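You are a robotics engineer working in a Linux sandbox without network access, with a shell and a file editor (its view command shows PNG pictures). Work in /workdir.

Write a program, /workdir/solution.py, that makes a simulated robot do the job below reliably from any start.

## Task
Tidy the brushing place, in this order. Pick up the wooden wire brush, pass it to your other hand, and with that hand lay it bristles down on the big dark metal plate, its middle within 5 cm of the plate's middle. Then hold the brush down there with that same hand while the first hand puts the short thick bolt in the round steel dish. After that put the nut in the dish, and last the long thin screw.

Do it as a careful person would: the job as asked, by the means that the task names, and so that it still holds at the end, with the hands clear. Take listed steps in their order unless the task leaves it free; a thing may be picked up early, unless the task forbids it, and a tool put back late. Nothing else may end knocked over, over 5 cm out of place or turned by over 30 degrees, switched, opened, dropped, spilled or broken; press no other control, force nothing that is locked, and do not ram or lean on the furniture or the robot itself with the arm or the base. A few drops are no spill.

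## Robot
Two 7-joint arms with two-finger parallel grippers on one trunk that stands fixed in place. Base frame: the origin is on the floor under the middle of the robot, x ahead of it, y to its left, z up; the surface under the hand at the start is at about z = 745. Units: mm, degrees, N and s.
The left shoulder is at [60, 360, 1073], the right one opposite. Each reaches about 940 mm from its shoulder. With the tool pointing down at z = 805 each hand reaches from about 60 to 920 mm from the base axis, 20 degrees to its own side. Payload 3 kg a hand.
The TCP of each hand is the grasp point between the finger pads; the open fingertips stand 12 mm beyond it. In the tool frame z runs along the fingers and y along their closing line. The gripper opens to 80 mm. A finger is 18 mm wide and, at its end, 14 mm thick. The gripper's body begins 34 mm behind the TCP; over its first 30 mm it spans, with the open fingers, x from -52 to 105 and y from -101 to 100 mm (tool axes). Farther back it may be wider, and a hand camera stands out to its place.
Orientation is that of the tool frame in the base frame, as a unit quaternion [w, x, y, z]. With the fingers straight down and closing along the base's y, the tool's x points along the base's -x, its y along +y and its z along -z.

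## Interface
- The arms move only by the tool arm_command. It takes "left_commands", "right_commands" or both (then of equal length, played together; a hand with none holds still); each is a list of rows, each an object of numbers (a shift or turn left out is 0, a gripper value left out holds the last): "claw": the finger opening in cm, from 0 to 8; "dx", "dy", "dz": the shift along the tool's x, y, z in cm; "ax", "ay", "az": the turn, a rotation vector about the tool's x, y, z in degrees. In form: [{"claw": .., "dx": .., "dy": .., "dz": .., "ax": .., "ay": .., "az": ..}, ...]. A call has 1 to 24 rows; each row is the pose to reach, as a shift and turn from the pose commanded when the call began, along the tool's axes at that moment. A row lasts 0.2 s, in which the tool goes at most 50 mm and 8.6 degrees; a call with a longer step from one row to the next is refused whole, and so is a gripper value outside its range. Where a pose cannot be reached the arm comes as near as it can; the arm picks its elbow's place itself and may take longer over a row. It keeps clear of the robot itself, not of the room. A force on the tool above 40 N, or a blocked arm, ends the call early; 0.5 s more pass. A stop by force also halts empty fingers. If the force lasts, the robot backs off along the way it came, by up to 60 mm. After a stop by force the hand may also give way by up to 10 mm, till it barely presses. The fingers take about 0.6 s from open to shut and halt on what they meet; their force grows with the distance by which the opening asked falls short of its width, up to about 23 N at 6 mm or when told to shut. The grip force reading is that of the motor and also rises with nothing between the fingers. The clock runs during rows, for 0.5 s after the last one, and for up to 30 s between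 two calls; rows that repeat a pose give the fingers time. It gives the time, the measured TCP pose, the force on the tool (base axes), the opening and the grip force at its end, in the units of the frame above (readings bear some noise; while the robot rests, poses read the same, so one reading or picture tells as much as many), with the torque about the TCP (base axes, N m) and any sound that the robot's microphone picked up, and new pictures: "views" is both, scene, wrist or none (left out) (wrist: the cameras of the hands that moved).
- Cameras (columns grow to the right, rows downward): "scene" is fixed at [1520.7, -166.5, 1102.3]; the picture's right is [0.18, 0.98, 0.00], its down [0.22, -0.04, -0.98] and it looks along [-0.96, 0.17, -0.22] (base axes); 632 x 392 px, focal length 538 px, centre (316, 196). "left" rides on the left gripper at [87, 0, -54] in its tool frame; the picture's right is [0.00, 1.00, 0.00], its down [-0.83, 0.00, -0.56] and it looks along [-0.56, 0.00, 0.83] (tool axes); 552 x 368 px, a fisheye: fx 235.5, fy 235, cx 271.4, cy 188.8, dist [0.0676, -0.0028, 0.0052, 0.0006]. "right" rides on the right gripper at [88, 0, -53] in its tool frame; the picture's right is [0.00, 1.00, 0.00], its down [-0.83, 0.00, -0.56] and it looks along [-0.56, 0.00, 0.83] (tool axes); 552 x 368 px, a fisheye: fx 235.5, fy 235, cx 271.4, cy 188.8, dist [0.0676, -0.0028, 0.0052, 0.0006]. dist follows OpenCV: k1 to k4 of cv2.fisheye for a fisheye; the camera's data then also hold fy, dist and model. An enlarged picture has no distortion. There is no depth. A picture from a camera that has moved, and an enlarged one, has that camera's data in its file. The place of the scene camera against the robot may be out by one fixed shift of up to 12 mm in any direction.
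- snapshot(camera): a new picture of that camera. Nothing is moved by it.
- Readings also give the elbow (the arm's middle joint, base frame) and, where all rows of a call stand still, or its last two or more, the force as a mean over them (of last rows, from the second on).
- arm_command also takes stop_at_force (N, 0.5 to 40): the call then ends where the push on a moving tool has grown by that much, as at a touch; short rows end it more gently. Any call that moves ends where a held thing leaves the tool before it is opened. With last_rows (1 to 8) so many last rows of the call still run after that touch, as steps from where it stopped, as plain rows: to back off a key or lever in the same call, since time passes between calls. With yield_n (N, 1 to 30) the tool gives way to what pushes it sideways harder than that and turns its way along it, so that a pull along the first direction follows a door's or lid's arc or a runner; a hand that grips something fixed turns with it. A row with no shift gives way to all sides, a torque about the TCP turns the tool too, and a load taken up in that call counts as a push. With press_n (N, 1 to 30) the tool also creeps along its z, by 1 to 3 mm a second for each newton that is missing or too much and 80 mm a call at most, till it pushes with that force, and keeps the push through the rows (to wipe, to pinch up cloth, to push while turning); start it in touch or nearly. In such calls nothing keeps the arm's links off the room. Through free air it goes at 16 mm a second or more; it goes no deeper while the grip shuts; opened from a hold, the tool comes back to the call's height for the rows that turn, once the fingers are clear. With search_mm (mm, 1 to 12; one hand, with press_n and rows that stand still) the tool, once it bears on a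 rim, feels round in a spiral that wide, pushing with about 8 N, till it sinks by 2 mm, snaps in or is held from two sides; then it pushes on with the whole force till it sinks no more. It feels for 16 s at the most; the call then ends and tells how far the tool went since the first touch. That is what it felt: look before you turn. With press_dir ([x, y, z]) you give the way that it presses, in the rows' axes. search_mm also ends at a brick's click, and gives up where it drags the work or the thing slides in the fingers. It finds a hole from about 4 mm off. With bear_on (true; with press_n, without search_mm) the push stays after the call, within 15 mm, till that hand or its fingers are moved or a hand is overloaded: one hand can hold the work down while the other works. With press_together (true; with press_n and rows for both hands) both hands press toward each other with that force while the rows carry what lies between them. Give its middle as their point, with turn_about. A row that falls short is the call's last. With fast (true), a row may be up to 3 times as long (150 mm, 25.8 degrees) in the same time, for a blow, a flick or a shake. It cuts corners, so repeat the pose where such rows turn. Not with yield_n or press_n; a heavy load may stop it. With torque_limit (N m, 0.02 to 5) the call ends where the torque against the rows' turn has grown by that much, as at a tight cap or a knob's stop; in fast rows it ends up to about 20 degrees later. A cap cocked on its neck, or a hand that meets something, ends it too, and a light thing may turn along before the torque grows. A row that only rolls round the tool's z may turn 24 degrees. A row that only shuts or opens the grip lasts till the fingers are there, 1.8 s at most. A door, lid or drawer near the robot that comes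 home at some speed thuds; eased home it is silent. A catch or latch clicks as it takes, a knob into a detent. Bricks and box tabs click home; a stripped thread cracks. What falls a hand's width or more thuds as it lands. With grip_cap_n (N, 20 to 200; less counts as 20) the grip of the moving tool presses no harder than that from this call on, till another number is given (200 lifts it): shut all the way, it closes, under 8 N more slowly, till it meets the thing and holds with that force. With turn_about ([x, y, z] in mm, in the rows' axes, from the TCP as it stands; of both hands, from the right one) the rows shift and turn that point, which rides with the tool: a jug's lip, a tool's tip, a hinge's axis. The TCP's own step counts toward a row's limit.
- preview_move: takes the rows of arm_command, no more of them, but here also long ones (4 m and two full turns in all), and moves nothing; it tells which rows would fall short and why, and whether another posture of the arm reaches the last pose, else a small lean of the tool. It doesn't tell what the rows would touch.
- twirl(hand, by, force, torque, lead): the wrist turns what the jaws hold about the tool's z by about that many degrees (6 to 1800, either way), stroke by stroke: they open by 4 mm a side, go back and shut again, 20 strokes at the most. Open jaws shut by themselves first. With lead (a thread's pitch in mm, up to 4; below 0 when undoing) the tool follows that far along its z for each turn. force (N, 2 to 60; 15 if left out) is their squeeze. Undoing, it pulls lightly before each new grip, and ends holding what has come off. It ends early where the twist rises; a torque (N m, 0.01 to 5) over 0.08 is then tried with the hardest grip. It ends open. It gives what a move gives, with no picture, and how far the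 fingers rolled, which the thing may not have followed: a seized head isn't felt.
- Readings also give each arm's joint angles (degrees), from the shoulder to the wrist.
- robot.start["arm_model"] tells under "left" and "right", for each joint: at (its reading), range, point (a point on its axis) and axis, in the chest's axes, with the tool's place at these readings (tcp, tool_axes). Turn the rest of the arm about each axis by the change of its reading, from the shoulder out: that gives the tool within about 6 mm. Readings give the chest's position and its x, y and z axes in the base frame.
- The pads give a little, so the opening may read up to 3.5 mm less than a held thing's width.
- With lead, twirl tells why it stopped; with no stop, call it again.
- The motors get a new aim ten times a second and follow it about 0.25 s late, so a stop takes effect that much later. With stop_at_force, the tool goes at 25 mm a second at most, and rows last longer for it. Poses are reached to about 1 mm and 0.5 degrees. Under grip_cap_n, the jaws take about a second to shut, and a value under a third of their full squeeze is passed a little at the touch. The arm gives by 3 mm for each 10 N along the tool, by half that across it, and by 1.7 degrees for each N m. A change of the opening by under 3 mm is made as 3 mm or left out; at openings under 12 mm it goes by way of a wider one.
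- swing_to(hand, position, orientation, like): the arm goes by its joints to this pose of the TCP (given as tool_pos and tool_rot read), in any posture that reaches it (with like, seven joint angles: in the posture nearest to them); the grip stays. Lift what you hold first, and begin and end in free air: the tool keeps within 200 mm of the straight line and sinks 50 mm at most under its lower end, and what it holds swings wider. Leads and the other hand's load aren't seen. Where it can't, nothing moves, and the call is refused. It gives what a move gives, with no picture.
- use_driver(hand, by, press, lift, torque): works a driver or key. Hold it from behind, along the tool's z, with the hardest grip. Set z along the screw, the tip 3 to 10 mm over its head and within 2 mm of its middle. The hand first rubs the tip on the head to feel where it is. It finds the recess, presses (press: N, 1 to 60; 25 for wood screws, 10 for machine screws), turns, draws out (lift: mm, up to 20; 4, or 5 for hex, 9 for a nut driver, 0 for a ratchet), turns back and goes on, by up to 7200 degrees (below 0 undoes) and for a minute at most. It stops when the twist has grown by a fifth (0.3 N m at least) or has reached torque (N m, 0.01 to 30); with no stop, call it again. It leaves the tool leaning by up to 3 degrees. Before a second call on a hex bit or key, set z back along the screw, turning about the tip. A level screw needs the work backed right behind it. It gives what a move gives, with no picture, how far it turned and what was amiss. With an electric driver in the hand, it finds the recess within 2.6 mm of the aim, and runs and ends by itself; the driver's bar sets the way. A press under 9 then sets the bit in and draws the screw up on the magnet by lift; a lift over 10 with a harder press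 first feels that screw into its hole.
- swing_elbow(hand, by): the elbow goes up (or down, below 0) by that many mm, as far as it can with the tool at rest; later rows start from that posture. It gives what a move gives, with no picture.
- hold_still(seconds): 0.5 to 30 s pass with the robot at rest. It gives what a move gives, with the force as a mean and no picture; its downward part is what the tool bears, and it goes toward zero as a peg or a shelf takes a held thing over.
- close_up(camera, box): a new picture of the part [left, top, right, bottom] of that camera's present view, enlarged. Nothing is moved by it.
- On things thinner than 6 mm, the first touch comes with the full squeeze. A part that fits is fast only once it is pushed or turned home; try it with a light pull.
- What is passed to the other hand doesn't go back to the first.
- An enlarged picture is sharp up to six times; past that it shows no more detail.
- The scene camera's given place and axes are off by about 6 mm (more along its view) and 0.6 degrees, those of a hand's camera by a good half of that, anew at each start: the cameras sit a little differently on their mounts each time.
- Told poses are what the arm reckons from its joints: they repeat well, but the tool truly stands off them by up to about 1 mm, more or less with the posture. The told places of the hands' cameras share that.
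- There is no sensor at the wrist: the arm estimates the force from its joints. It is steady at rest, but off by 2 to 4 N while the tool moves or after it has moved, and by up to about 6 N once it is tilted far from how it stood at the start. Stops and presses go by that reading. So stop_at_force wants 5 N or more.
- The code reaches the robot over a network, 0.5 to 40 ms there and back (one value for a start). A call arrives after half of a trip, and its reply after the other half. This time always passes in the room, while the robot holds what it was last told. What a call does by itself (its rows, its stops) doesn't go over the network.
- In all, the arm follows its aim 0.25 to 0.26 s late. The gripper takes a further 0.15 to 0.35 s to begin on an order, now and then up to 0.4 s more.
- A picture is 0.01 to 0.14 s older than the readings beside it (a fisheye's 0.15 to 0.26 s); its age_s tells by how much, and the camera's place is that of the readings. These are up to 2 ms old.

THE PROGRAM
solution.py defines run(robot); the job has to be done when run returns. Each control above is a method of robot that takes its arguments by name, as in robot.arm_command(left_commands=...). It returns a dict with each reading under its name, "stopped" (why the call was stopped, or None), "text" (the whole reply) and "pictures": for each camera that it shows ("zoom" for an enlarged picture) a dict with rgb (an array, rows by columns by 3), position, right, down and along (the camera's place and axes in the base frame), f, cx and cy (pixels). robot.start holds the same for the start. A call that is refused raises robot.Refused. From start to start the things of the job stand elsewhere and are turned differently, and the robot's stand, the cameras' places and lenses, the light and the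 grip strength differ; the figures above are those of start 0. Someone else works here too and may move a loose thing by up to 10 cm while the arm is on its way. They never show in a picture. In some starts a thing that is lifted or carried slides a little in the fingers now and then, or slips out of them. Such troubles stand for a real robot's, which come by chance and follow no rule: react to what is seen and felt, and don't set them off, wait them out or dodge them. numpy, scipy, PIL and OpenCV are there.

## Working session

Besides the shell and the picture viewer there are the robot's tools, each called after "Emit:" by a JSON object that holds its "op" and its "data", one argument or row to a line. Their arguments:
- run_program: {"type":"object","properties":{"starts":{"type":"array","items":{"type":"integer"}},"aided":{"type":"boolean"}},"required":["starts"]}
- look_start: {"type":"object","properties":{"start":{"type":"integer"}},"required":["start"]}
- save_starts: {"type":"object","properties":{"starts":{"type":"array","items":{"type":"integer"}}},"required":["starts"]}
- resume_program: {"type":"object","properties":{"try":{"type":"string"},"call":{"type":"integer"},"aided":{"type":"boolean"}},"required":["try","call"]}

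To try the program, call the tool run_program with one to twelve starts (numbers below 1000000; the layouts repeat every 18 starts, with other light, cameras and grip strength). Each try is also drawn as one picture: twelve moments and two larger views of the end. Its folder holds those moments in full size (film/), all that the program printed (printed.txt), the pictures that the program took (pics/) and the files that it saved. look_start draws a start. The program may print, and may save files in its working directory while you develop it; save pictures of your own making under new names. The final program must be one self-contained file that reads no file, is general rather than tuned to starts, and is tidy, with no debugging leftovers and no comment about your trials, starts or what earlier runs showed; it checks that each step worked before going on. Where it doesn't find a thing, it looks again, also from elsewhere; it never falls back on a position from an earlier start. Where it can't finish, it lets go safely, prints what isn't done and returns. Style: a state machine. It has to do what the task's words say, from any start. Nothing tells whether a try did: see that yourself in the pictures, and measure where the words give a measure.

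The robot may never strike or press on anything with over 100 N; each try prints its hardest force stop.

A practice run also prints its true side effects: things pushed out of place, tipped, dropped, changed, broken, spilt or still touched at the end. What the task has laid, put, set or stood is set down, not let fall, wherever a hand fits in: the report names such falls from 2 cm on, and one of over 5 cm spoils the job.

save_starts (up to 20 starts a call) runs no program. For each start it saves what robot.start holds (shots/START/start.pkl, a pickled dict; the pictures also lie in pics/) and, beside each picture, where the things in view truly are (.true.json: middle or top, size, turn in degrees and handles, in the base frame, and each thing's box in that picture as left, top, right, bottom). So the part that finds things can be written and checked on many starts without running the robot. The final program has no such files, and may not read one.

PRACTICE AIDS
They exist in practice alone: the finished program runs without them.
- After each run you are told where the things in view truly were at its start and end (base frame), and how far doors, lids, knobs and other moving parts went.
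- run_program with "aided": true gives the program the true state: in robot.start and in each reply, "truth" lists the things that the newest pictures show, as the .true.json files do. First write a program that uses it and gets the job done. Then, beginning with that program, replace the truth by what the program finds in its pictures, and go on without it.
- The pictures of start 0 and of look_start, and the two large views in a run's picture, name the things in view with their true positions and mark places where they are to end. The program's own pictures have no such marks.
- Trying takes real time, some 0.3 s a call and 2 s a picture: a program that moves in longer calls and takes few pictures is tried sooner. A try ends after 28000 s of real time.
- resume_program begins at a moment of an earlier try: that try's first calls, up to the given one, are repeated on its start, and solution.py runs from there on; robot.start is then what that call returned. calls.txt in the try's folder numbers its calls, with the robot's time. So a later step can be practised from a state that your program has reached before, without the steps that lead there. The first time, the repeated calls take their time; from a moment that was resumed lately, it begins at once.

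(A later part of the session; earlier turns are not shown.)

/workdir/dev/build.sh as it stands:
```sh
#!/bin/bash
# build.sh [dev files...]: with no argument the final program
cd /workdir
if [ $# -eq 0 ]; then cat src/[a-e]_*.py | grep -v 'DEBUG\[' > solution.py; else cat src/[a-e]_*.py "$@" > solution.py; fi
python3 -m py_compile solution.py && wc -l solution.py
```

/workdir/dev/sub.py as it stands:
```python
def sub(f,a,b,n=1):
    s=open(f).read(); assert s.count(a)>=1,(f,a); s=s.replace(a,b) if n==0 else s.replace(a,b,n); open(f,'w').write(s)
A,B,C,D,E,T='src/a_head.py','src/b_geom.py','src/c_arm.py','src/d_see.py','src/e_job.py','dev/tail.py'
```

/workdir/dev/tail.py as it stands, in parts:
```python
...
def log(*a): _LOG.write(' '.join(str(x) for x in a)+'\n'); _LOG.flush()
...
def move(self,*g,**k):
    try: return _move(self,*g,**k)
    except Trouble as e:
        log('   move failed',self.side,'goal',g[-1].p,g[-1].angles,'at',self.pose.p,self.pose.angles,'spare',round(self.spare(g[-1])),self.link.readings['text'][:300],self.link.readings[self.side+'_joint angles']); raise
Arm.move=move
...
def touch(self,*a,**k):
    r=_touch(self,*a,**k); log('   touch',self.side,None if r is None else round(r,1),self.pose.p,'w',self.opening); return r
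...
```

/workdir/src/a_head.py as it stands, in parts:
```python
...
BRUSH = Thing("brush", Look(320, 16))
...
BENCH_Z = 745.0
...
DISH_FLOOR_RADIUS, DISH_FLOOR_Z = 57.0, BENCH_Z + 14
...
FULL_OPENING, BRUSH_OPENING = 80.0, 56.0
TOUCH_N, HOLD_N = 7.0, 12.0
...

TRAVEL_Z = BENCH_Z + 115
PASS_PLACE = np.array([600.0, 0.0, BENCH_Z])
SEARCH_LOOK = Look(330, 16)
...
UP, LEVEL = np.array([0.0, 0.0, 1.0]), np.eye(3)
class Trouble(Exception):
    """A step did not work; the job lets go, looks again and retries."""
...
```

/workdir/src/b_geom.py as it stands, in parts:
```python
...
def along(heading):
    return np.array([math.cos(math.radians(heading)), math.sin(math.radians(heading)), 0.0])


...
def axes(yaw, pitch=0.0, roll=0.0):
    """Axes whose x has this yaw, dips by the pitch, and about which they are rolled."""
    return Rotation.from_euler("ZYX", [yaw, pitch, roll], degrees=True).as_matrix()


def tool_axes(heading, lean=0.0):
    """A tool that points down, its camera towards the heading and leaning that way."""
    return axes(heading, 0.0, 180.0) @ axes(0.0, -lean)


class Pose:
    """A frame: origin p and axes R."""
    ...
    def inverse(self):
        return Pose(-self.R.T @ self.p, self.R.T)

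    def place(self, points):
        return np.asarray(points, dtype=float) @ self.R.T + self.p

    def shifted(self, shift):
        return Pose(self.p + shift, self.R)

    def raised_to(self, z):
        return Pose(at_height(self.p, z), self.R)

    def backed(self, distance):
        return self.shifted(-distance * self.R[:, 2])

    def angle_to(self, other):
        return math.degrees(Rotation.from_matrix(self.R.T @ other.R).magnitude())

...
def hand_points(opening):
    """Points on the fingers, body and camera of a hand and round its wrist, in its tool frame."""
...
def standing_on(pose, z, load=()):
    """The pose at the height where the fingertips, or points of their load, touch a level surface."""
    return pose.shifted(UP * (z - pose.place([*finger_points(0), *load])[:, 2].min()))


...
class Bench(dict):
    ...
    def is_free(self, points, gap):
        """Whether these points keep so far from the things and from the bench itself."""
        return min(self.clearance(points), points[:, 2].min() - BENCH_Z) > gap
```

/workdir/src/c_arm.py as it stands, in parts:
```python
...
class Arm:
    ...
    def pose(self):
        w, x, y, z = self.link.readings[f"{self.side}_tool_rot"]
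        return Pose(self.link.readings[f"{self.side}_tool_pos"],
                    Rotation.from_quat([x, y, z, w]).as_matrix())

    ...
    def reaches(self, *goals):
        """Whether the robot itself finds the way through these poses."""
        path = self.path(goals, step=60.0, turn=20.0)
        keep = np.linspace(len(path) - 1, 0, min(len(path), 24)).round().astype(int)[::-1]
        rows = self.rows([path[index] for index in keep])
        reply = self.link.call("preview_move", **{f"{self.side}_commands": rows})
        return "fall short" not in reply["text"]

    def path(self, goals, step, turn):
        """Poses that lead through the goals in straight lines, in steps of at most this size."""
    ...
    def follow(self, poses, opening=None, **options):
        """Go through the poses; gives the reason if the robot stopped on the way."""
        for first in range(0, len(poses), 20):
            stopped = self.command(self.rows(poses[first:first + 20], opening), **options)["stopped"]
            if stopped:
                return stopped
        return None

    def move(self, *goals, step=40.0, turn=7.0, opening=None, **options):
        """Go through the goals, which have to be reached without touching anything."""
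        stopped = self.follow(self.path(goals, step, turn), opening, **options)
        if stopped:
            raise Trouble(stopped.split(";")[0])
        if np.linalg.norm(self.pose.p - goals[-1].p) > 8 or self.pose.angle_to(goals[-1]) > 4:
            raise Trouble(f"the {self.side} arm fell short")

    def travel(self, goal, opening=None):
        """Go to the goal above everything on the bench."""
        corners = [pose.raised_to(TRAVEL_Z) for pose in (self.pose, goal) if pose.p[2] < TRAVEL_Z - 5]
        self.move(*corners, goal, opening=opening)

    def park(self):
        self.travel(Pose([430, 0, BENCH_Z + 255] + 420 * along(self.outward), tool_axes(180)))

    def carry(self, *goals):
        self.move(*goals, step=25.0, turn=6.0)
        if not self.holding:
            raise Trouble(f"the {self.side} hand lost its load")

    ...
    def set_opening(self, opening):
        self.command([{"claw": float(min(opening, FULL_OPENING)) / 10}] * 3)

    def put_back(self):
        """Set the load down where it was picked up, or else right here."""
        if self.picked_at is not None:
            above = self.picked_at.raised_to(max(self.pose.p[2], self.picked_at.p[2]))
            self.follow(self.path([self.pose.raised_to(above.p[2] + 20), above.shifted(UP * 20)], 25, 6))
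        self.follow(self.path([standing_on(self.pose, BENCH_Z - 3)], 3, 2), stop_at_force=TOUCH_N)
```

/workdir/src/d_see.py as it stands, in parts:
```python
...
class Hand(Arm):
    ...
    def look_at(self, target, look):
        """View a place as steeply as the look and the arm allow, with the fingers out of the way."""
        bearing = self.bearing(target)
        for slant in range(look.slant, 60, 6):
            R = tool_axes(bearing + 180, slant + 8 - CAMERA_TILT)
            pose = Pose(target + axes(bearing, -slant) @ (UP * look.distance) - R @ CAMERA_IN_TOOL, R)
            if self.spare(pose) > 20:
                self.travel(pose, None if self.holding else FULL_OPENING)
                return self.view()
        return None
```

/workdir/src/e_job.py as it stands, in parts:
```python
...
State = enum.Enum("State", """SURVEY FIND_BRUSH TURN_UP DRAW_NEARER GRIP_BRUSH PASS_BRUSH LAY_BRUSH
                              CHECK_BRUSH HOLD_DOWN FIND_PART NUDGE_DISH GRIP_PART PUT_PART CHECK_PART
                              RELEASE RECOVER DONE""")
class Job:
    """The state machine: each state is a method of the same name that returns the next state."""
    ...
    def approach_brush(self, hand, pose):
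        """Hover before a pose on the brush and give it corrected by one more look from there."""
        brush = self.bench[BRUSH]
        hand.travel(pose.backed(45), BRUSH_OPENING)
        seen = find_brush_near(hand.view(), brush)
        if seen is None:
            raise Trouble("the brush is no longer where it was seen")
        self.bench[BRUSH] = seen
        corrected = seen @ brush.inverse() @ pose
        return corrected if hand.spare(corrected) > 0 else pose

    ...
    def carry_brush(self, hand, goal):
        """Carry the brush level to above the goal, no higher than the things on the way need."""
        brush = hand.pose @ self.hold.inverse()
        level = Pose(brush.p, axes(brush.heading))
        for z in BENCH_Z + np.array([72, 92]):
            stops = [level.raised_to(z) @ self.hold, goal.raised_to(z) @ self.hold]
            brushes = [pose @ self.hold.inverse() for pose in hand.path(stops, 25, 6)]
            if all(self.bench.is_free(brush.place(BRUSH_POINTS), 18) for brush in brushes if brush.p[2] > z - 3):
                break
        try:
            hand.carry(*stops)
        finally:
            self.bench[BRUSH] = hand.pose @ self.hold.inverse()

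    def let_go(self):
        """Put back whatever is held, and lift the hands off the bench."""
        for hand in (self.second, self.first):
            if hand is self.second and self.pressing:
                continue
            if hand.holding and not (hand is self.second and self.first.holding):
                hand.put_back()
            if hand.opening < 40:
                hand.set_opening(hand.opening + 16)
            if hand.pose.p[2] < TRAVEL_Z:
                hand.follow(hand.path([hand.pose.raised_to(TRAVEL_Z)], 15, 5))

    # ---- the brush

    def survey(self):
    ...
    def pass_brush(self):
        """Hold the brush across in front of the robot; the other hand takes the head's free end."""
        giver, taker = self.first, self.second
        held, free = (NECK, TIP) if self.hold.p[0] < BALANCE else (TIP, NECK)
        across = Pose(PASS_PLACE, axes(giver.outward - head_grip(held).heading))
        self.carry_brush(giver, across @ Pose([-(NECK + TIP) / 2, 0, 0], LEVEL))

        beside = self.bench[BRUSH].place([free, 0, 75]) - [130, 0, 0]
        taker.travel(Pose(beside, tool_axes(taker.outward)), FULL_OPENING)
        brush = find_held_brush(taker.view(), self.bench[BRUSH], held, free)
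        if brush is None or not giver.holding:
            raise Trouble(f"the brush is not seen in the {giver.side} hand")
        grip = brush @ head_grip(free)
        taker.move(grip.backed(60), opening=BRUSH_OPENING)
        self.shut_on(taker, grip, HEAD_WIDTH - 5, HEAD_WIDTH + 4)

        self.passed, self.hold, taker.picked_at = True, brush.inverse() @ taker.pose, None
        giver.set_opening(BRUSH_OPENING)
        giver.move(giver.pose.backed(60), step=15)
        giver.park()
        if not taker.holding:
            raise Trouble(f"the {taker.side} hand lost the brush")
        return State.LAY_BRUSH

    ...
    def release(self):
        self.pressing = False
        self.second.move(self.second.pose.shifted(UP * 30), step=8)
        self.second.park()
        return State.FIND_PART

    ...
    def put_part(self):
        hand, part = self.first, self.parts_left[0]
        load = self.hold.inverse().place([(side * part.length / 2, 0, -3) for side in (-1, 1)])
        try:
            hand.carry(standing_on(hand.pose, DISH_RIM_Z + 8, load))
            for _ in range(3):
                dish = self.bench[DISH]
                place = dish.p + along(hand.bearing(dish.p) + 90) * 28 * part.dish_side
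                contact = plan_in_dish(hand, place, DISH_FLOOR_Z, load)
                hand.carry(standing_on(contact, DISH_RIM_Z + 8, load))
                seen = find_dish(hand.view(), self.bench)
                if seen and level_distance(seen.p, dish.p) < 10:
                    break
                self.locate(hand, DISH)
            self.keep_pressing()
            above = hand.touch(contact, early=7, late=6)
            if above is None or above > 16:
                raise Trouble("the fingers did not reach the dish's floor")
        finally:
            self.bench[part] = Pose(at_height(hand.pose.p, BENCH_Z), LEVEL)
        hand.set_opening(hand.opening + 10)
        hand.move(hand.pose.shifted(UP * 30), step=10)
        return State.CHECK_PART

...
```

View /workdir/runs/013_start7/film.png

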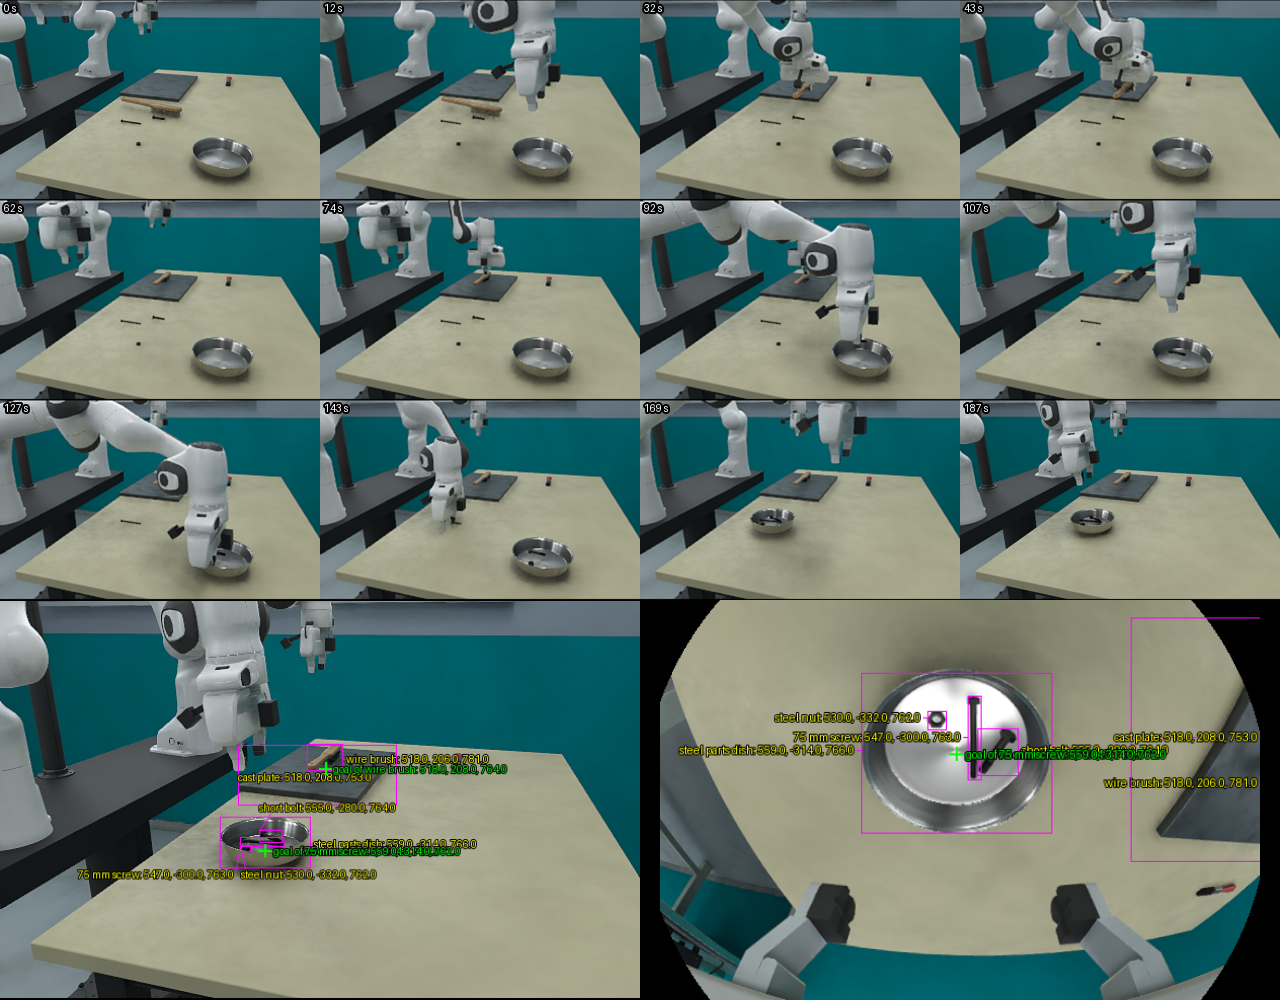

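```bash
cd /workdir && python3 - <<'X'
exec(open('dev/sub.py').read())
sub(A,'TRAVEL_Z = BENCH_Z + 115','TRAVEL_Z = BENCH_Z + 115\nLOW_CARRY_Z, HIGH_CARRY_Z = BENCH_Z + 72, BENCH_Z + 92')
sub(E,'for z in BENCH_Z + np.array([72, 92]):','for z in (LOW_CARRY_Z, HIGH_CARRY_Z):')
sub(C,'''    def move(self, *goals, step=40.0, turn=7.0, opening=None, **options):
        """Go through the goals, which have to be reached without touching anything."""''','''    def move(self, *goals, step=40.0, turn=7.0, opening=None, slack=8.0, **options):
        """Go through the goals without touching anything, and end within the slack of the last."""''')
sub(C,'''        if np.linalg.norm(self.pose.p - goals[-1].p) > 8 or self.pose.angle_to(goals[-1]) > 4:''',
'''        if math.dist(self.pose.p, goals[-1].p) > slack or self.pose.angle_to(goals[-1]) > slack / 2:''')
sub(C,'''    def travel(self, goal, opening=None):''','''    def travel(self, goal, **options):''')
sub(C,'self.move(*corners, goal, opening=opening)','self.move(*corners, goal, **options)')
sub(C,'tool_axes(180)))','tool_axes(180)), slack=50)')
sub(C,'''            above = self.picked_at.raised_to(max(self.pose.p[2], self.picked_at.p[2]))
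            self.follow(self.path([self.pose.raised_to(above.p[2] + 20), above.shifted(UP * 20)], 25, 6))
''','''            way = [pose.raised_to(HIGH_CARRY_Z) for pose in (self.pose, self.picked_at)]
            self.follow(self.path(way, 25, 6))
''')
sub(C,'''        self.follow(self.path([standing_on(self.pose, BENCH_Z - 3)], 3, 2), stop_at_force=TOUCH_N)''',
'''        self.follow(self.path([standing_on(self.pose, BENCH_Z - 3)], 1.5, 2), stop_at_force=TOUCH_N)''')
sub(D,'self.travel(pose, None if self.holding else FULL_OPENING)','self.travel(pose, opening=None if self.holding else FULL_OPENING, slack=60)')
sub(E,'hand.travel(pose.backed(45), BRUSH_OPENING)','hand.travel(pose.backed(45), opening=BRUSH_OPENING)')
sub(E,'''        beside = self.bench[BRUSH].place([free, 0, 75]) - [130, 0, 0]
        taker.travel(Pose(beside, tool_axes(taker.outward)), FULL_OPENING)''','''        beside = self.bench[BRUSH].place([free, 0, 75]) + along(taker.outward) * 25 - [130, 0, 0]
        taker.travel(Pose(beside, tool_axes(taker.outward)), opening=FULL_OPENING, slack=40)''')
sub(E,'self.second.pose.shifted(UP * 30), step=8)','self.second.pose.shifted(UP * 35), step=8, slack=20)')
sub(E,'''            above = hand.touch(contact, early=7, late=6)
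            if above is None or above > 16:''','''            # A leaning hand's load meets the floor first, and may swing level in the fingers.
            dip = contact.p[2] - standing_on(contact, DISH_FLOOR_Z).p[2]
            above = hand.touch(contact, early=6, late=6 + dip)
            if above is None or above > 16:''')
sub(E,'''        """Put back whatever is held, and lift the hands off the bench."""
        for hand in (self.second, self.first):
            if hand is self.second and self.pressing:
                continue
''','''        """Put back whatever is held, and lift the hands off the bench; a press goes on."""
        for hand in (self.first,) if self.pressing else (self.second, self.first):
''')
sub(E,'''                hand.follow(hand.path([hand.pose.raised_to(TRAVEL_Z)], 15, 5))
''','''                hand.follow(hand.path([hand.pose.raised_to(TRAVEL_Z)], 15, 5))
            if hand is self.second:
                hand.park()
''')
sub(T,"self.link.readings['text'][:300],","")
X
dev/build.sh dev/tail.py
```

```text
1251 solution.py
```

Emit:
{"op": "run_program", "data": {
  "starts": [20,7,11,26,16,18,19,21,22,23,24,25],
  "aided": true
}}

```text
start 20: the program ran to its end; ended at 168 s after 116 calls; force stops 0; side effects: none; picture: runs/014_start20/film.png
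truly, at the start (base frame, mm): wire brush middle [657.0, -95.0, 765.0], turned -168.0 degrees; cast plate middle [523.0, 215.0, 753.0], turned 76.0 degrees; short bolt middle [622.0, -170.0, 750.0], turned -90.0 degrees; steel parts dish middle [907.0, -194.0, 766.0], turned 112.0 degrees; steel nut middle [417.0, -296.0, 748.0], turned -95.0 degrees; 75 mm screw middle [538.0, -230.0, 749.0], turned -90.0 degrees
truly, at the end (base frame, mm): wire brush middle [522.0, 211.0, 781.0], turned -89.0 degrees; cast plate middle [523.0, 215.0, 753.0], turned 76.0 degrees; short bolt middle [878.0, -176.0, 764.0], turned -75.0 degrees; steel parts dish middle [905.0, -197.0, 766.0], turned 113.0 degrees; steel nut middle [890.0, -228.0, 762.0], turned -115.0 degrees; 75 mm screw middle [885.0, -202.0, 763.0], turned -79.0 degrees
The brush stands on the plate; the bolt, the nut and the screw lie in the dish.

start 7: the program ran to its end; ended at 218 s after 154 calls; force stops 0; side effects: none; picture: runs/014_start7/film.png
truly, at the start (base frame, mm): wire brush middle [569.0, -154.0, 765.0], turned -10.0 degrees; cast plate middle [518.0, 208.0, 753.0], turned 88.0 degrees; short bolt middle [622.0, -220.0, 750.0], turned -90.0 degrees; steel parts dish middle [862.0, -460.0, 766.0], turned -169.0 degrees; steel nut middle [619.0, -418.0, 748.0], turned 169.0 degrees; 75 mm screw middle [538.0, -280.0, 749.0], turned -90.0 degrees
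truly, at the end (base frame, mm): wire brush middle [517.0, 207.0, 781.0], turned 90.0 degrees; cast plate middle [518.0, 208.0, 753.0], turned 87.0 degrees; short bolt middle [846.0, -431.0, 764.0], turned -95.0 degrees; steel parts dish middle [862.0, -460.0, 766.0], turned -169.0 degrees; steel nut middle [851.0, -489.0, 762.0], turned 138.0 degrees; 75 mm screw middle [847.0, -458.0, 763.0], turned -97.0 degrees
HOLD_DOWN: the fingers did not meet the brush's back
The brush does not stand in the plate's middle.
The brush stands on the plate; the bolt, the nut and the screw lie in the dish.

start 11: the program ran to its end; ended at 195 s after 136 calls; force stops 0; side effects: none; picture: runs/014_start11/film.png
truly, at the start (base frame, mm): wire brush middle [413.0, -135.0, 765.0], turned -141.0 degrees; cast plate middle [492.0, 292.0, 753.0], turned 90.0 degrees; short bolt middle [572.0, -220.0, 750.0], turned -90.0 degrees; steel parts dish middle [821.0, -500.0, 766.0], turned 20.0 degrees; steel nut middle [373.0, -269.0, 748.0], turned 63.0 degrees; 75 mm screw middle [488.0, -280.0, 749.0], turned -90.0 degrees
truly, at the end (base frame, mm): wire brush middle [495.0, 292.0, 781.0], turned -89.0 degrees; cast plate middle [492.0, 292.0, 753.0], turned 90.0 degrees; short bolt middle [819.0, -474.0, 764.0], turned -99.0 degrees; steel parts dish middle [821.0, -500.0, 766.0], turned 20.0 degrees; steel nut middle [810.0, -530.0, 762.0], turned 4.0 degrees; 75 mm screw middle [815.0, -501.0, 763.0], turned -100.0 degrees; grease brush middle [800.0, 380.0, 753.0], turned -90.0 degrees
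GRIP_PART: the screw is no longer where it was seen
The brush stands on the plate; the bolt, the nut and the screw lie in the dish.

start 26: the program ran to its end; ended at 177 s after 116 calls; force stops 0; side effects: none; picture: runs/014_start26/film.png
truly, at the start (base frame, mm): wire brush middle [583.0, -40.0, 765.0], turned -11.0 degrees; cast plate middle [875.0, 187.0, 753.0], turned 180.0 degrees; short bolt middle [672.0, -120.0, 750.0], turned -90.0 degrees; steel parts dish middle [814.0, -398.0, 766.0], turned -60.0 degrees; steel nut middle [494.0, -144.0, 748.0], turned 67.0 degrees; 75 mm screw middle [588.0, -180.0, 749.0], turned -90.0 degrees
truly, at the end (base frame, mm): wire brush middle [875.0, 183.0, 781.0], turned 111.0 degrees; cast plate middle [875.0, 187.0, 753.0], turned 180.0 degrees; short bolt middle [815.0, -370.0, 764.0], turned -91.0 degrees; steel parts dish middle [814.0, -398.0, 766.0], turned -60.0 degrees; steel nut middle [813.0, -428.0, 762.0], turned -4.0 degrees; 75 mm screw middle [815.0, -399.0, 763.0], turned -93.0 degrees
The brush stands on the plate; the bolt, the nut and the screw lie in the dish.

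start 16: the program ran to its end; ended at 174 s after 116 calls; force stops 0; side effects: none; picture: runs/014_start16/film.png
truly, at the start (base frame, mm): wire brush middle [565.0, -101.0, 765.0], turned -159.0 degrees; cast plate middle [633.0, 192.0, 753.0], turned -6.0 degrees; short bolt middle [672.0, -220.0, 750.0], turned -90.0 degrees; steel parts dish middle [835.0, -450.0, 766.0], turned -54.0 degrees; steel nut middle [453.0, -277.0, 748.0], turned -139.0 degrees; 75 mm screw middle [588.0, -280.0, 749.0], turned -90.0 degrees
truly, at the end (base frame, mm): wire brush middle [634.0, 194.0, 781.0], turned -90.0 degrees; cast plate middle [633.0, 192.0, 753.0], turned -6.0 degrees; short bolt middle [841.0, -419.0, 764.0], turned -95.0 degrees; steel parts dish middle [835.0, -450.0, 766.0], turned -54.0 degrees; steel nut middle [824.0, -477.0, 762.0], turned 173.0 degrees; 75 mm screw middle [828.0, -449.0, 763.0], turned -97.0 degrees
The brush stands on the plate; the bolt, the nut and the screw lie in the dish.

start 18: the program ran to its end; ended at 165 s after 116 calls; force stops 0; side effects: none; picture: runs/014_start18/film.png
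truly, at the start (base frame, mm): wire brush middle [671.0, 36.0, 765.0], turned 22.0 degrees; cast plate middle [539.0, 383.0, 753.0], turned 103.0 degrees; short bolt middle [622.0, -70.0, 750.0], turned -90.0 degrees; steel parts dish middle [748.0, -241.0, 766.0], turned 138.0 degrees; steel nut middle [408.0, -300.0, 748.0], turned 65.0 degrees; 75 mm screw middle [538.0, -130.0, 749.0], turned -90.0 degrees
truly, at the end (base frame, mm): wire brush middle [543.0, 384.0, 781.0], turned 90.0 degrees; cast plate middle [539.0, 383.0, 753.0], turned 103.0 degrees; short bolt middle [744.0, -214.0, 764.0], turned -78.0 degrees; steel parts dish middle [748.0, -241.0, 766.0], turned 139.0 degrees; steel nut middle [752.0, -270.0, 762.0], turned 48.0 degrees; 75 mm screw middle [747.0, -241.0, 763.0], turned -80.0 degrees
The brush stands on the plate; the bolt, the nut and the screw lie in the dish.

start 19: the program ran to its end; ended at 191 s after 143 calls; force stops 0; side effects: none; picture: runs/014_start19/film.png
truly, at the start (base frame, mm): wire brush middle [851.0, -149.0, 765.0], turned -124.0 degrees; cast plate middle [545.0, 257.0, 753.0], turned 73.0 degrees; short bolt middle [622.0, -220.0, 750.0], turned -90.0 degrees; steel parts dish middle [761.0, -492.0, 766.0], turned 24.0 degrees; steel nut middle [730.0, -333.0, 748.0], turned 145.0 degrees; 75 mm screw middle [538.0, -280.0, 749.0], turned -90.0 degrees
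truly, at the end (base frame, mm): wire brush middle [544.0, 257.0, 781.0], turned -90.0 degrees; cast plate middle [545.0, 257.0, 753.0], turned 73.0 degrees; short bolt middle [763.0, -465.0, 764.0], turned -98.0 degrees; steel parts dish middle [761.0, -492.0, 766.0], turned 25.0 degrees; steel nut middle [756.0, -521.0, 762.0], turned 109.0 degrees; 75 mm screw middle [762.0, -493.0, 763.0], turned -101.0 degrees
GRIP_BRUSH: the brush is no longer where it was seen
The brush stands on the plate; the bolt, the nut and the screw lie in the dish.

start 21: the program ran to its end; ended at 164 s after 116 calls; force stops 0; side effects: none; picture: runs/014_start21/film.png
truly, at the start (base frame, mm): wire brush middle [789.0, -88.0, 765.0], turned -171.0 degrees; cast plate middle [534.0, 224.0, 753.0], turned -101.0 degrees; short bolt middle [572.0, -170.0, 750.0], turned -90.0 degrees; steel parts dish middle [592.0, -410.0, 766.0], turned -15.0 degrees; steel nut middle [392.0, -86.0, 748.0], turned 83.0 degrees; 75 mm screw middle [488.0, -230.0, 749.0], turned -90.0 degrees
truly, at the end (base frame, mm): wire brush middle [535.0, 223.0, 781.0], turned -90.0 degrees; cast plate middle [534.0, 224.0, 753.0], turned -101.0 degrees; short bolt middle [594.0, -382.0, 764.0], turned -92.0 degrees; steel parts dish middle [592.0, -410.0, 766.0], turned -15.0 degrees; steel nut middle [591.0, -440.0, 762.0], turned 19.0 degrees; 75 mm screw middle [591.0, -410.0, 763.0], turned -95.0 degrees; grease brush middle [800.0, 430.0, 753.0], turned -90.0 degrees
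The brush stands on the plate; the bolt, the nut and the screw lie in the dish.

start 22: the program ran to its end; ended at 179 s after 128 calls; force stops 0; side effects: none; picture: runs/014_start22/film.png
truly, at the start (base frame, mm): wire brush middle [845.0, -71.0, 765.0], turned 4.0 degrees; cast plate middle [557.0, 252.0, 753.0], turned 21.0 degrees; short bolt middle [622.0, -220.0, 750.0], turned -90.0 degrees; steel parts dish middle [839.0, -267.0, 766.0], turned -68.0 degrees; steel nut middle [480.0, -144.0, 748.0], turned -157.0 degrees; 75 mm screw middle [538.0, -280.0, 749.0], turned -90.0 degrees
truly, at the end (base frame, mm): wire brush middle [560.0, 249.0, 781.0], turned 90.0 degrees; cast plate middle [557.0, 252.0, 753.0], turned 21.0 degrees; short bolt middle [822.0, -242.0, 764.0], turned -82.0 degrees; steel parts dish middle [839.0, -267.0, 766.0], turned -68.0 degrees; steel nut middle [829.0, -297.0, 762.0], turned 159.0 degrees; 75 mm screw middle [827.0, -267.0, 763.0], turned -83.0 degrees
The brush stands on the plate; the bolt, the nut and the screw lie in the dish.

start 23: the program ran to its end; ended at 172 s after 116 calls; force stops 0; side effects: none; picture: runs/014_start23/film.png
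truly, at the start (base frame, mm): wire brush middle [737.0, 35.0, 765.0], turned 5.0 degrees; cast plate middle [566.0, 348.0, 753.0], turned 98.0 degrees; short bolt middle [622.0, -120.0, 750.0], turned -90.0 degrees; steel parts dish middle [809.0, -319.0, 766.0], turned 45.0 degrees; steel nut middle [570.0, -130.0, 748.0], turned -179.0 degrees; 75 mm screw middle [538.0, -180.0, 749.0], turned -90.0 degrees
truly, at the end (base frame, mm): wire brush middle [563.0, 347.0, 781.0], turned 90.0 degrees; cast plate middle [566.0, 348.0, 753.0], turned 98.0 degrees; short bolt middle [806.0, -291.0, 764.0], turned -85.0 degrees; steel parts dish middle [809.0, -319.0, 766.0], turned 45.0 degrees; steel nut middle [812.0, -348.0, 762.0], turned 122.0 degrees; 75 mm screw middle [809.0, -318.0, 763.0], turned -87.0 degrees
The brush stands on the plate; the bolt, the nut and the screw lie in the dish.

start 24: the program ran to its end; ended at 175 s after 116 calls; force stops 0; side effects: none; picture: runs/014_start24/film.png
truly, at the start (base frame, mm): wire brush middle [884.0, -202.0, 765.0], turned -165.0 degrees; cast plate middle [634.0, 298.0, 753.0], turned -91.0 degrees; short bolt middle [622.0, -220.0, 750.0], turned -90.0 degrees; steel parts dish middle [766.0, -480.0, 766.0], turned 48.0 degrees; steel nut middle [493.0, -153.0, 748.0], turned 119.0 degrees; 75 mm screw middle [538.0, -280.0, 749.0], turned -90.0 degrees; grease brush middle [850.0, 380.0, 753.0], turned -90.0 degrees
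truly, at the end (base frame, mm): wire brush middle [633.0, 298.0, 781.0], turned -89.0 degrees; cast plate middle [634.0, 298.0, 753.0], turned -91.0 degrees; short bolt middle [772.0, -454.0, 764.0], turned -98.0 degrees; steel parts dish middle [766.0, -480.0, 766.0], turned 48.0 degrees; steel nut middle [761.0, -509.0, 762.0], turned 49.0 degrees; 75 mm screw middle [767.0, -482.0, 763.0], turned -100.0 degrees
The brush stands on the plate; the bolt, the nut and the screw lie in the dish.

start 25: the program ran to its end; ended at 171 s after 116 calls; force stops 0; side effects: none; picture: runs/014_start25/film.png
truly, at the start (base frame, mm): wire brush middle [569.0, -154.0, 765.0], turned -10.0 degrees; cast plate middle [518.0, 208.0, 753.0], turned 88.0 degrees; short bolt middle [622.0, -220.0, 750.0], turned -90.0 degrees; steel parts dish middle [862.0, -460.0, 766.0], turned -169.0 degrees; steel nut middle [619.0, -418.0, 748.0], turned 169.0 degrees; 75 mm screw middle [538.0, -280.0, 749.0], turned -90.0 degrees
truly, at the end (base frame, mm): wire brush middle [519.0, 206.0, 781.0], turned 90.0 degrees; cast plate middle [518.0, 208.0, 753.0], turned 87.0 degrees; short bolt middle [852.0, -430.0, 764.0], turned -95.0 degrees; steel parts dish middle [862.0, -460.0, 766.0], turned -169.0 degrees; steel nut middle [844.0, -487.0, 762.0], turned 154.0 degrees; 75 mm screw middle [848.0, -458.0, 763.0], turned -97.0 degrees
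The brush stands on the plate; the bolt, the nut and the screw lie in the dish.
```

```bash
cd /workdir && dev/build.sh && grep -c DEBUG solution.py; cp solution.py dev/good_v1.py
```

```text
1175 solution.py
0
```

Emit:
{"op": "run_program", "data": {
  "starts": [27]
}}

```text
start 27: the program ran to its end; ended at 164 s after 116 calls; force stops 0; side effects: none; picture: runs/015_start27/film.png
truly, at the start (base frame, mm): wire brush middle [650.0, -70.0, 765.0], turned 0.0 degrees; cast plate middle [556.0, 297.0, 753.0], turned 55.0 degrees; short bolt middle [622.0, -170.0, 750.0], turned -90.0 degrees; steel parts dish middle [705.0, -378.0, 766.0], turned -109.0 degrees; steel nut middle [446.0, -162.0, 748.0], turned -61.0 degrees; 75 mm screw middle [538.0, -230.0, 749.0], turned -90.0 degrees
truly, at the end (base frame, mm): wire brush middle [556.0, 295.0, 781.0], turned 90.0 degrees; cast plate middle [556.0, 297.0, 753.0], turned 54.0 degrees; short bolt middle [705.0, -351.0, 764.0], turned -89.0 degrees; steel parts dish middle [705.0, -378.0, 766.0], turned -109.0 degrees; steel nut middle [706.0, -407.0, 762.0], turned -122.0 degrees; 75 mm screw middle [705.0, -378.0, 763.0], turned -91.0 degrees
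The brush stands on the plate; the bolt, the nut and the screw lie in the dish.
```

```bash
cd /workdir && cat > dev/drop.py <<'E'


# ======== development: topple the brush on purpose
_carry_brush=Job.carry_brush; DROPS={}
def carry_brush(self,hand,goal):
    if 'rng' not in DROPS: DROPS['rng']=np.random.default_rng(int(abs(self.first.link.robot.start['left_tool_pos'][0]*1000+self.first.link.robot.start['right_tool_pos'][1]*10))+SEED)
    rng=DROPS['rng']
    if DROPS.get(hand.side,0)>=1: return _carry_brush(self,hand,goal)
    DROPS[hand.side]=DROPS.get(hand.side,0)+1
    brush=hand.pose@self.hold.inverse(); z=BENCH_Z+85
    stops=[Pose(brush.p,axes(brush.heading)).raised_to(z)@self.hold,goal.raised_to(z)@self.hold]
    hand.carry(stops[0]); path=hand.path(stops[1:],25,6); at=path[int(rng.uniform(0,len(path)))]
    hand.carry(at)
    for roll in rng.permutation([-42,42]):
        tilted=(at@self.hold.inverse())@Pose([0,0,0],axes(0,0,roll))@self.hold
        if hand.reaches(tilted) and self.bench.is_free(tilted.place(hand_points(60)),3): hand.follow(hand.path([tilted],25,6)); break
    log('  DROP',hand.side,hand.pose.p,hand.pose.angles)
    self.bench[BRUSH]=hand.pose@self.hold.inverse()
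    hand.set_opening(56); hand.follow(hand.path([at.shifted(UP*60)],25,6))
    raise Trouble('dropped on purpose')
Job.carry_brush=carry_brush
Job.hold_down=lambda self: State.DONE
SEED=0
E
dev/build.sh dev/tail.py dev/drop.py
```

```text
1274 solution.py
```

Emit:
{"op": "run_program", "data": {
  "starts": [0,1,2,3,4,5,6,7,8,9,10,11],
  "aided": true
}}

```text
start 0: the program ran to its end; ended at 312 s after 195 calls; force stops 0; side effects: none; picture: runs/016_start0/film.png
truly, at the start (base frame, mm): wire brush middle [671.0, 36.0, 765.0], turned 22.0 degrees; cast plate middle [539.0, 383.0, 753.0], turned 103.0 degrees; short bolt middle [622.0, -70.0, 750.0], turned -90.0 degrees; steel parts dish middle [748.0, -241.0, 766.0], turned 138.0 degrees; steel nut middle [408.0, -300.0, 748.0], turned 65.0 degrees; 75 mm screw middle [538.0, -130.0, 749.0], turned -90.0 degrees
truly, at the end (base frame, mm): wire brush middle [485.0, -73.0, 765.0], turned 70.0 degrees; cast plate middle [539.0, 383.0, 753.0], turned 103.0 degrees; short bolt middle [622.0, -70.0, 750.0], turned -90.0 degrees; steel parts dish middle [748.0, -241.0, 766.0], turned 138.0 degrees; steel nut middle [408.0, -300.0, 748.0], turned 65.0 degrees; 75 mm screw middle [538.0, -130.0, 749.0], turned -90.0 degrees
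PASS_BRUSH: dropped on purpose
PASS_BRUSH: stopped in row 6 (right hand): the held thing left the tool
PASS_BRUSH: the left arm fell short
GRIP_BRUSH: the brush is no longer where it was seen
PASS_BRUSH: the left arm fell short
PASS_BRUSH: the left arm fell short
Stopped because FIND_BRUSH was tried 10 times. Not done: passing the brush, laying the brush on the plate, putting the bolt in the dish, putting the nut in the dish, putting the screw in the dish.

start 1: the program ran to its end; ended at 51 s after 36 calls; force stops 0; side effects: none; picture: runs/016_start1/film.png
truly, at the start (base frame, mm): wire brush middle [851.0, -149.0, 765.0], turned -124.0 degrees; cast plate middle [545.0, 257.0, 753.0], turned 73.0 degrees; short bolt middle [622.0, -220.0, 750.0], turned -90.0 degrees; steel parts dish middle [761.0, -492.0, 766.0], turned 24.0 degrees; 75 mm screw middle [538.0, -280.0, 749.0], turned -90.0 degrees
truly, at the end (base frame, mm): wire brush middle [886.0, -190.0, 763.0], turned -132.0 degrees; cast plate middle [545.0, 257.0, 753.0], turned 73.0 degrees; short bolt middle [622.0, -220.0, 750.0], turned -90.0 degrees; steel parts dish middle [761.0, -492.0, 766.0], turned 24.0 degrees; steel nut middle [730.0, -333.0, 748.0], turned 145.0 degrees; 75 mm screw middle [538.0, -280.0, 749.0], turned -90.0 degrees
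PASS_BRUSH: dropped on purpose
Stopped because the brush is out of reach. Not done: passing the brush, laying the brush on the plate, putting the bolt in the dish, putting the nut in the dish, putting the screw in the dish.

start 2: the program ran to its end; ended at 127 s after 113 calls; force stops 0; side effects: none; picture: runs/016_start2/film.png
truly, at the start (base frame, mm): wire brush middle [657.0, -95.0, 765.0], turned -168.0 degrees; cast plate middle [523.0, 215.0, 753.0], turned 76.0 degrees; short bolt middle [622.0, -170.0, 750.0], turned -90.0 degrees; steel parts dish middle [907.0, -194.0, 766.0], turned 112.0 degrees; steel nut middle [417.0, -296.0, 748.0], turned -95.0 degrees; 75 mm screw middle [538.0, -230.0, 749.0], turned -90.0 degrees
truly, at the end (base frame, mm): wire brush middle [682.0, -73.0, 763.0], turned -139.0 degrees; cast plate middle [523.0, 215.0, 753.0], turned 76.0 degrees; short bolt middle [626.0, -173.0, 750.0], turned -84.0 degrees; steel parts dish middle [907.0, -194.0, 766.0], turned 112.0 degrees; steel nut middle [417.0, -296.0, 748.0], turned -95.0 degrees; 75 mm screw middle [538.0, -230.0, 749.0], turned -90.0 degrees
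PASS_BRUSH: dropped on purpose
GRIP_BRUSH: the brush is no longer where it was seen
GRIP_BRUSH: the brush is no longer where it was seen
GRIP_BRUSH: the brush is no longer where it was seen
GRIP_BRUSH: the brush is no longer where it was seen
GRIP_BRUSH: the brush is no longer where it was seen
GRIP_BRUSH: the brush is no longer where it was seen
GRIP_BRUSH: the brush is no longer where it was seen
GRIP_BRUSH: the brush is no longer where it was seen
GRIP_BRUSH: the brush is no longer where it was seen
Stopped because FIND_BRUSH was tried 10 times. Not done: passing the brush, laying the brush on the plate, putting the bolt in the dish, putting the nut in the dish, putting the screw in the dish.

start 3: the program ran to its end; ended at 110 s after 74 calls; force stops 0; side effects: none; picture: runs/016_start3/film.png
truly, at the start (base frame, mm): wire brush middle [789.0, -88.0, 765.0], turned -171.0 degrees; cast plate middle [534.0, 224.0, 753.0], turned -101.0 degrees; short bolt middle [572.0, -170.0, 750.0], turned -90.0 degrees; steel parts dish middle [592.0, -410.0, 766.0], turned -15.0 degrees; steel nut middle [392.0, -86.0, 748.0], turned 83.0 degrees; 75 mm screw middle [488.0, -230.0, 749.0], turned -90.0 degrees
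truly, at the end (base frame, mm): wire brush middle [528.0, 224.0, 781.0], turned -89.0 degrees; cast plate middle [534.0, 224.0, 753.0], turned -101.0 degrees; short bolt middle [572.0, -170.0, 750.0], turned -90.0 degrees; steel parts dish middle [592.0, -410.0, 766.0], turned -15.0 degrees; steel nut middle [392.0, -86.0, 748.0], turned 83.0 degrees; 75 mm screw middle [488.0, -230.0, 749.0], turned -90.0 degrees
PASS_BRUSH: dropped on purpose
LAY_BRUSH: dropped on purpose
The brush stands on the plate; the bolt, the nut and the screw lie in the dish.

start 4: the program ran to its end; ended at 154 s after 102 calls; force stops 0; side effects: none; picture: runs/016_start4/film.png
truly, at the start (base frame, mm): wire brush middle [845.0, -71.0, 765.0], turned 4.0 degrees; cast plate middle [557.0, 252.0, 753.0], turned 21.0 degrees; short bolt middle [622.0, -220.0, 750.0], turned -90.0 degrees; steel parts dish middle [839.0, -267.0, 766.0], turned -68.0 degrees; steel nut middle [480.0, -144.0, 748.0], turned -157.0 degrees; 75 mm screw middle [538.0, -280.0, 749.0], turned -90.0 degrees; grease brush middle [850.0, 380.0, 753.0], turned -90.0 degrees
truly, at the end (base frame, mm): wire brush middle [552.0, 247.0, 781.0], turned 90.0 degrees; cast plate middle [557.0, 252.0, 753.0], turned 21.0 degrees; short bolt middle [622.0, -220.0, 750.0], turned -90.0 degrees; steel parts dish middle [839.0, -267.0, 766.0], turned -68.0 degrees; steel nut middle [480.0, -144.0, 748.0], turned -157.0 degrees; 75 mm screw middle [538.0, -280.0, 749.0], turned -90.0 degrees
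PASS_BRUSH: dropped on purpose
LAY_BRUSH: dropped on purpose
The brush stands on the plate; the bolt, the nut and the screw lie in the dish.

start 5: the program ran to its end; ended at 371 s after 224 calls; force stops 0; side effects: none; picture: runs/016_start5/film.png
truly, at the start (base frame, mm): wire brush middle [737.0, 35.0, 765.0], turned 5.0 degrees; cast plate middle [566.0, 348.0, 753.0], turned 98.0 degrees; short bolt middle [622.0, -120.0, 750.0], turned -90.0 degrees; steel parts dish middle [809.0, -319.0, 766.0], turned 45.0 degrees; steel nut middle [570.0, -130.0, 748.0], turned -179.0 degrees; 75 mm screw middle [538.0, -180.0, 749.0], turned -90.0 degrees
truly, at the end (base frame, mm): wire brush middle [632.0, -37.0, 765.0], turned 83.0 degrees; cast plate middle [566.0, 348.0, 753.0], turned 98.0 degrees; short bolt middle [615.0, -117.0, 750.0], turned -84.0 degrees; steel parts dish middle [809.0, -319.0, 766.0], turned 45.0 degrees; steel nut middle [570.0, -130.0, 748.0], turned -179.0 degrees; 75 mm screw middle [538.0, -180.0, 749.0], turned -90.0 degrees
PASS_BRUSH: dropped on purpose
TURN_UP: stopped in row 4 (right hand): the arm was blocked (forearm on something outside)
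PASS_BRUSH: the left arm fell short
PASS_BRUSH: the left arm fell short
PASS_BRUSH: the left arm fell short
PASS_BRUSH: the left arm fell short
PASS_BRUSH: the left arm fell short
PASS_BRUSH: the left arm fell short
Stopped because FIND_BRUSH was tried 10 times. Not done: passing the brush, laying the brush on the plate, putting the bolt in the dish, putting the nut in the dish, putting the screw in the dish.

start 6: the program ran to its end; ended at 48 s after 36 calls; force stops 0; side effects: none; picture: runs/016_start6/film.png
truly, at the start (base frame, mm): wire brush middle [884.0, -202.0, 765.0], turned -165.0 degrees; cast plate middle [634.0, 298.0, 753.0], turned -91.0 degrees; short bolt middle [622.0, -220.0, 750.0], turned -90.0 degrees; steel parts dish middle [766.0, -480.0, 766.0], turned 48.0 degrees; steel nut middle [493.0, -153.0, 748.0], turned 119.0 degrees; 75 mm screw middle [538.0, -280.0, 749.0], turned -90.0 degrees
truly, at the end (base frame, mm): wire brush middle [830.0, -149.0, 763.0], turned -149.0 degrees; cast plate middle [634.0, 298.0, 753.0], turned -91.0 degrees; short bolt middle [622.0, -220.0, 750.0], turned -90.0 degrees; steel parts dish middle [766.0, -480.0, 766.0], turned 48.0 degrees; steel nut middle [493.0, -153.0, 748.0], turned 119.0 degrees; 75 mm screw middle [538.0, -280.0, 749.0], turned -90.0 degrees
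PASS_BRUSH: dropped on purpose
Stopped because the brush is out of reach. Not done: passing the brush, laying the brush on the plate, putting the bolt in the dish, putting the nut in the dish, putting the screw in the dish.

start 7: the program ran to its end; ended at 190 s after 124 calls; force stops 0; side effects: none; picture: runs/016_start7/film.png
truly, at the start (base frame, mm): wire brush middle [569.0, -154.0, 765.0], turned -10.0 degrees; cast plate middle [518.0, 208.0, 753.0], turned 88.0 degrees; short bolt middle [622.0, -220.0, 750.0], turned -90.0 degrees; steel parts dish middle [862.0, -460.0, 766.0], turned -169.0 degrees; steel nut middle [619.0, -418.0, 748.0], turned 169.0 degrees; 75 mm screw middle [538.0, -280.0, 749.0], turned -90.0 degrees
truly, at the end (base frame, mm): wire brush middle [518.0, 208.0, 781.0], turned 89.0 degrees; cast plate middle [518.0, 208.0, 753.0], turned 88.0 degrees; short bolt middle [622.0, -220.0, 750.0], turned -90.0 degrees; steel parts dish middle [862.0, -460.0, 766.0], turned -169.0 degrees; steel nut middle [619.0, -418.0, 748.0], turned 169.0 degrees; 75 mm screw middle [538.0, -280.0, 749.0], turned -90.0 degrees
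PASS_BRUSH: dropped on purpose
LAY_BRUSH: dropped on purpose
The brush stands on the plate; the bolt, the nut and the screw lie in the dish.

start 8: the program ran to its end; ended at 163 s after 118 calls; force stops 0; side effects: none; picture: runs/016_start8/film.png
truly, at the start (base frame, mm): wire brush middle [583.0, -40.0, 765.0], turned -11.0 degrees; cast plate middle [875.0, 187.0, 753.0], turned 180.0 degrees; short bolt middle [672.0, -120.0, 750.0], turned -90.0 degrees; steel parts dish middle [814.0, -398.0, 766.0], turned -60.0 degrees; steel nut middle [494.0, -144.0, 748.0], turned 67.0 degrees; 75 mm screw middle [588.0, -180.0, 749.0], turned -90.0 degrees
truly, at the end (base frame, mm): wire brush middle [482.0, -31.0, 759.0], turned 115.0 degrees; cast plate middle [875.0, 187.0, 753.0], turned 180.0 degrees; short bolt middle [711.0, -114.0, 750.0], turned -77.0 degrees; steel parts dish middle [814.0, -398.0, 766.0], turned -60.0 degrees; steel nut middle [494.0, -144.0, 748.0], turned 67.0 degrees; 75 mm screw middle [588.0, -180.0, 749.0], turned -90.0 degrees
PASS_BRUSH: dropped on purpose
Stopped because the brush is out of reach. Not done: passing the brush, laying the brush on the plate, putting the bolt in the dish, putting the nut in the dish, putting the screw in the dish.

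start 9: the program ran to its end; ended at 192 s after 125 calls; force stops 0; side effects: none; picture: runs/016_start9/film.png
truly, at the start (base frame, mm): wire brush middle [650.0, -70.0, 765.0], turned 0.0 degrees; cast plate middle [556.0, 297.0, 753.0], turned 55.0 degrees; short bolt middle [622.0, -170.0, 750.0], turned -90.0 degrees; steel parts dish middle [705.0, -378.0, 766.0], turned -109.0 degrees; steel nut middle [446.0, -162.0, 748.0], turned -61.0 degrees; 75 mm screw middle [538.0, -230.0, 749.0], turned -90.0 degrees
truly, at the end (base frame, mm): wire brush middle [552.0, 298.0, 781.0], turned 90.0 degrees; cast plate middle [556.0, 297.0, 753.0], turned 54.0 degrees; short bolt middle [619.0, -168.0, 750.0], turned -91.0 degrees; steel parts dish middle [721.0, -395.0, 766.0], turned -108.0 degrees; steel nut middle [446.0, -162.0, 748.0], turned -61.0 degrees; 75 mm screw middle [531.0, -235.0, 749.0], turned -91.0 degrees
PASS_BRUSH: dropped on purpose
LAY_BRUSH: dropped on purpose
TURN_UP: the brush is no longer where it was seen
The brush stands on the plate; the bolt, the nut and the screw lie in the dish.

start 10: the program ran to its end; ended at 160 s after 154 calls; force stops 1, the hardest at 40 N; side effects: none; picture: runs/016_start10/film.png
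truly, at the start (base frame, mm): wire brush middle [838.0, -39.0, 765.0], turned -14.0 degrees; cast plate middle [620.0, 314.0, 753.0], turned -59.0 degrees; short bolt middle [672.0, -170.0, 750.0], turned -90.0 degrees; steel parts dish middle [790.0, -379.0, 766.0], turned -30.0 degrees; steel nut middle [442.0, -377.0, 748.0], turned 84.0 degrees; 75 mm screw middle [588.0, -230.0, 749.0], turned -90.0 degrees
truly, at the end (base frame, mm): wire brush middle [749.0, 5.0, 763.0], turned -15.0 degrees; cast plate middle [620.0, 314.0, 753.0], turned -59.0 degrees; short bolt middle [672.0, -170.0, 750.0], turned -90.0 degrees; steel parts dish middle [790.0, -379.0, 766.0], turned -30.0 degrees; steel nut middle [442.0, -377.0, 748.0], turned 84.0 degrees; 75 mm screw middle [588.0, -230.0, 749.0], turned -90.0 degrees
PASS_BRUSH: stopped in row 3 (right hand): the held thing left the tool
TURN_UP: stopped in row 1 (right hand): the force on the tool passed its limit at 40 N (the readings are from after the stop)
TURN_UP: stopped in row 1 (right hand): the force on the tool changed by as much as was asked
TURN_UP: stopped in row 1 (right hand): the force on the tool changed by as much as was asked
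TURN_UP: stopped in row 1 (right hand): the force on the tool changed by as much as was asked
TURN_UP: stopped in row 1 (right hand): the force on the tool changed by as much as was asked
TURN_UP: stopped in row 1 (right hand): the force on the tool changed by as much as was asked
TURN_UP: stopped in row 1 (right hand): the force on the tool changed by as much as was asked
TURN_UP: stopped in row 1 (right hand): the force on the tool changed by as much as was asked
Stopped because FIND_BRUSH was tried 10 times. Not done: passing the brush, laying the brush on the plate, putting the bolt in the dish, putting the nut in the dish, putting the screw in the dish.

start 11: the program ran to its end; ended at 162 s after 105 calls; force stops 0; side effects: none; picture: runs/016_start11/film.png
truly, at the start (base frame, mm): wire brush middle [413.0, -135.0, 765.0], turned -141.0 degrees; cast plate middle [492.0, 292.0, 753.0], turned 90.0 degrees; short bolt middle [572.0, -220.0, 750.0], turned -90.0 degrees; steel parts dish middle [821.0, -500.0, 766.0], turned 20.0 degrees; steel nut middle [373.0, -269.0, 748.0], turned 63.0 degrees; 75 mm screw middle [488.0, -280.0, 749.0], turned -90.0 degrees
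truly, at the end (base frame, mm): wire brush middle [495.0, 298.0, 781.0], turned -90.0 degrees; cast plate middle [481.0, 296.0, 753.0], turned 88.0 degrees; short bolt middle [572.0, -220.0, 750.0], turned -90.0 degrees; steel parts dish middle [821.0, -500.0, 766.0], turned 20.0 degrees; steel nut middle [373.0, -269.0, 748.0], turned 63.0 degrees; 75 mm screw middle [488.0, -280.0, 749.0], turned -90.0 degrees
PASS_BRUSH: dropped on purpose
LAY_BRUSH: dropped on purpose
The brush stands on the plate; the bolt, the nut and the screw lie in the dish.
```

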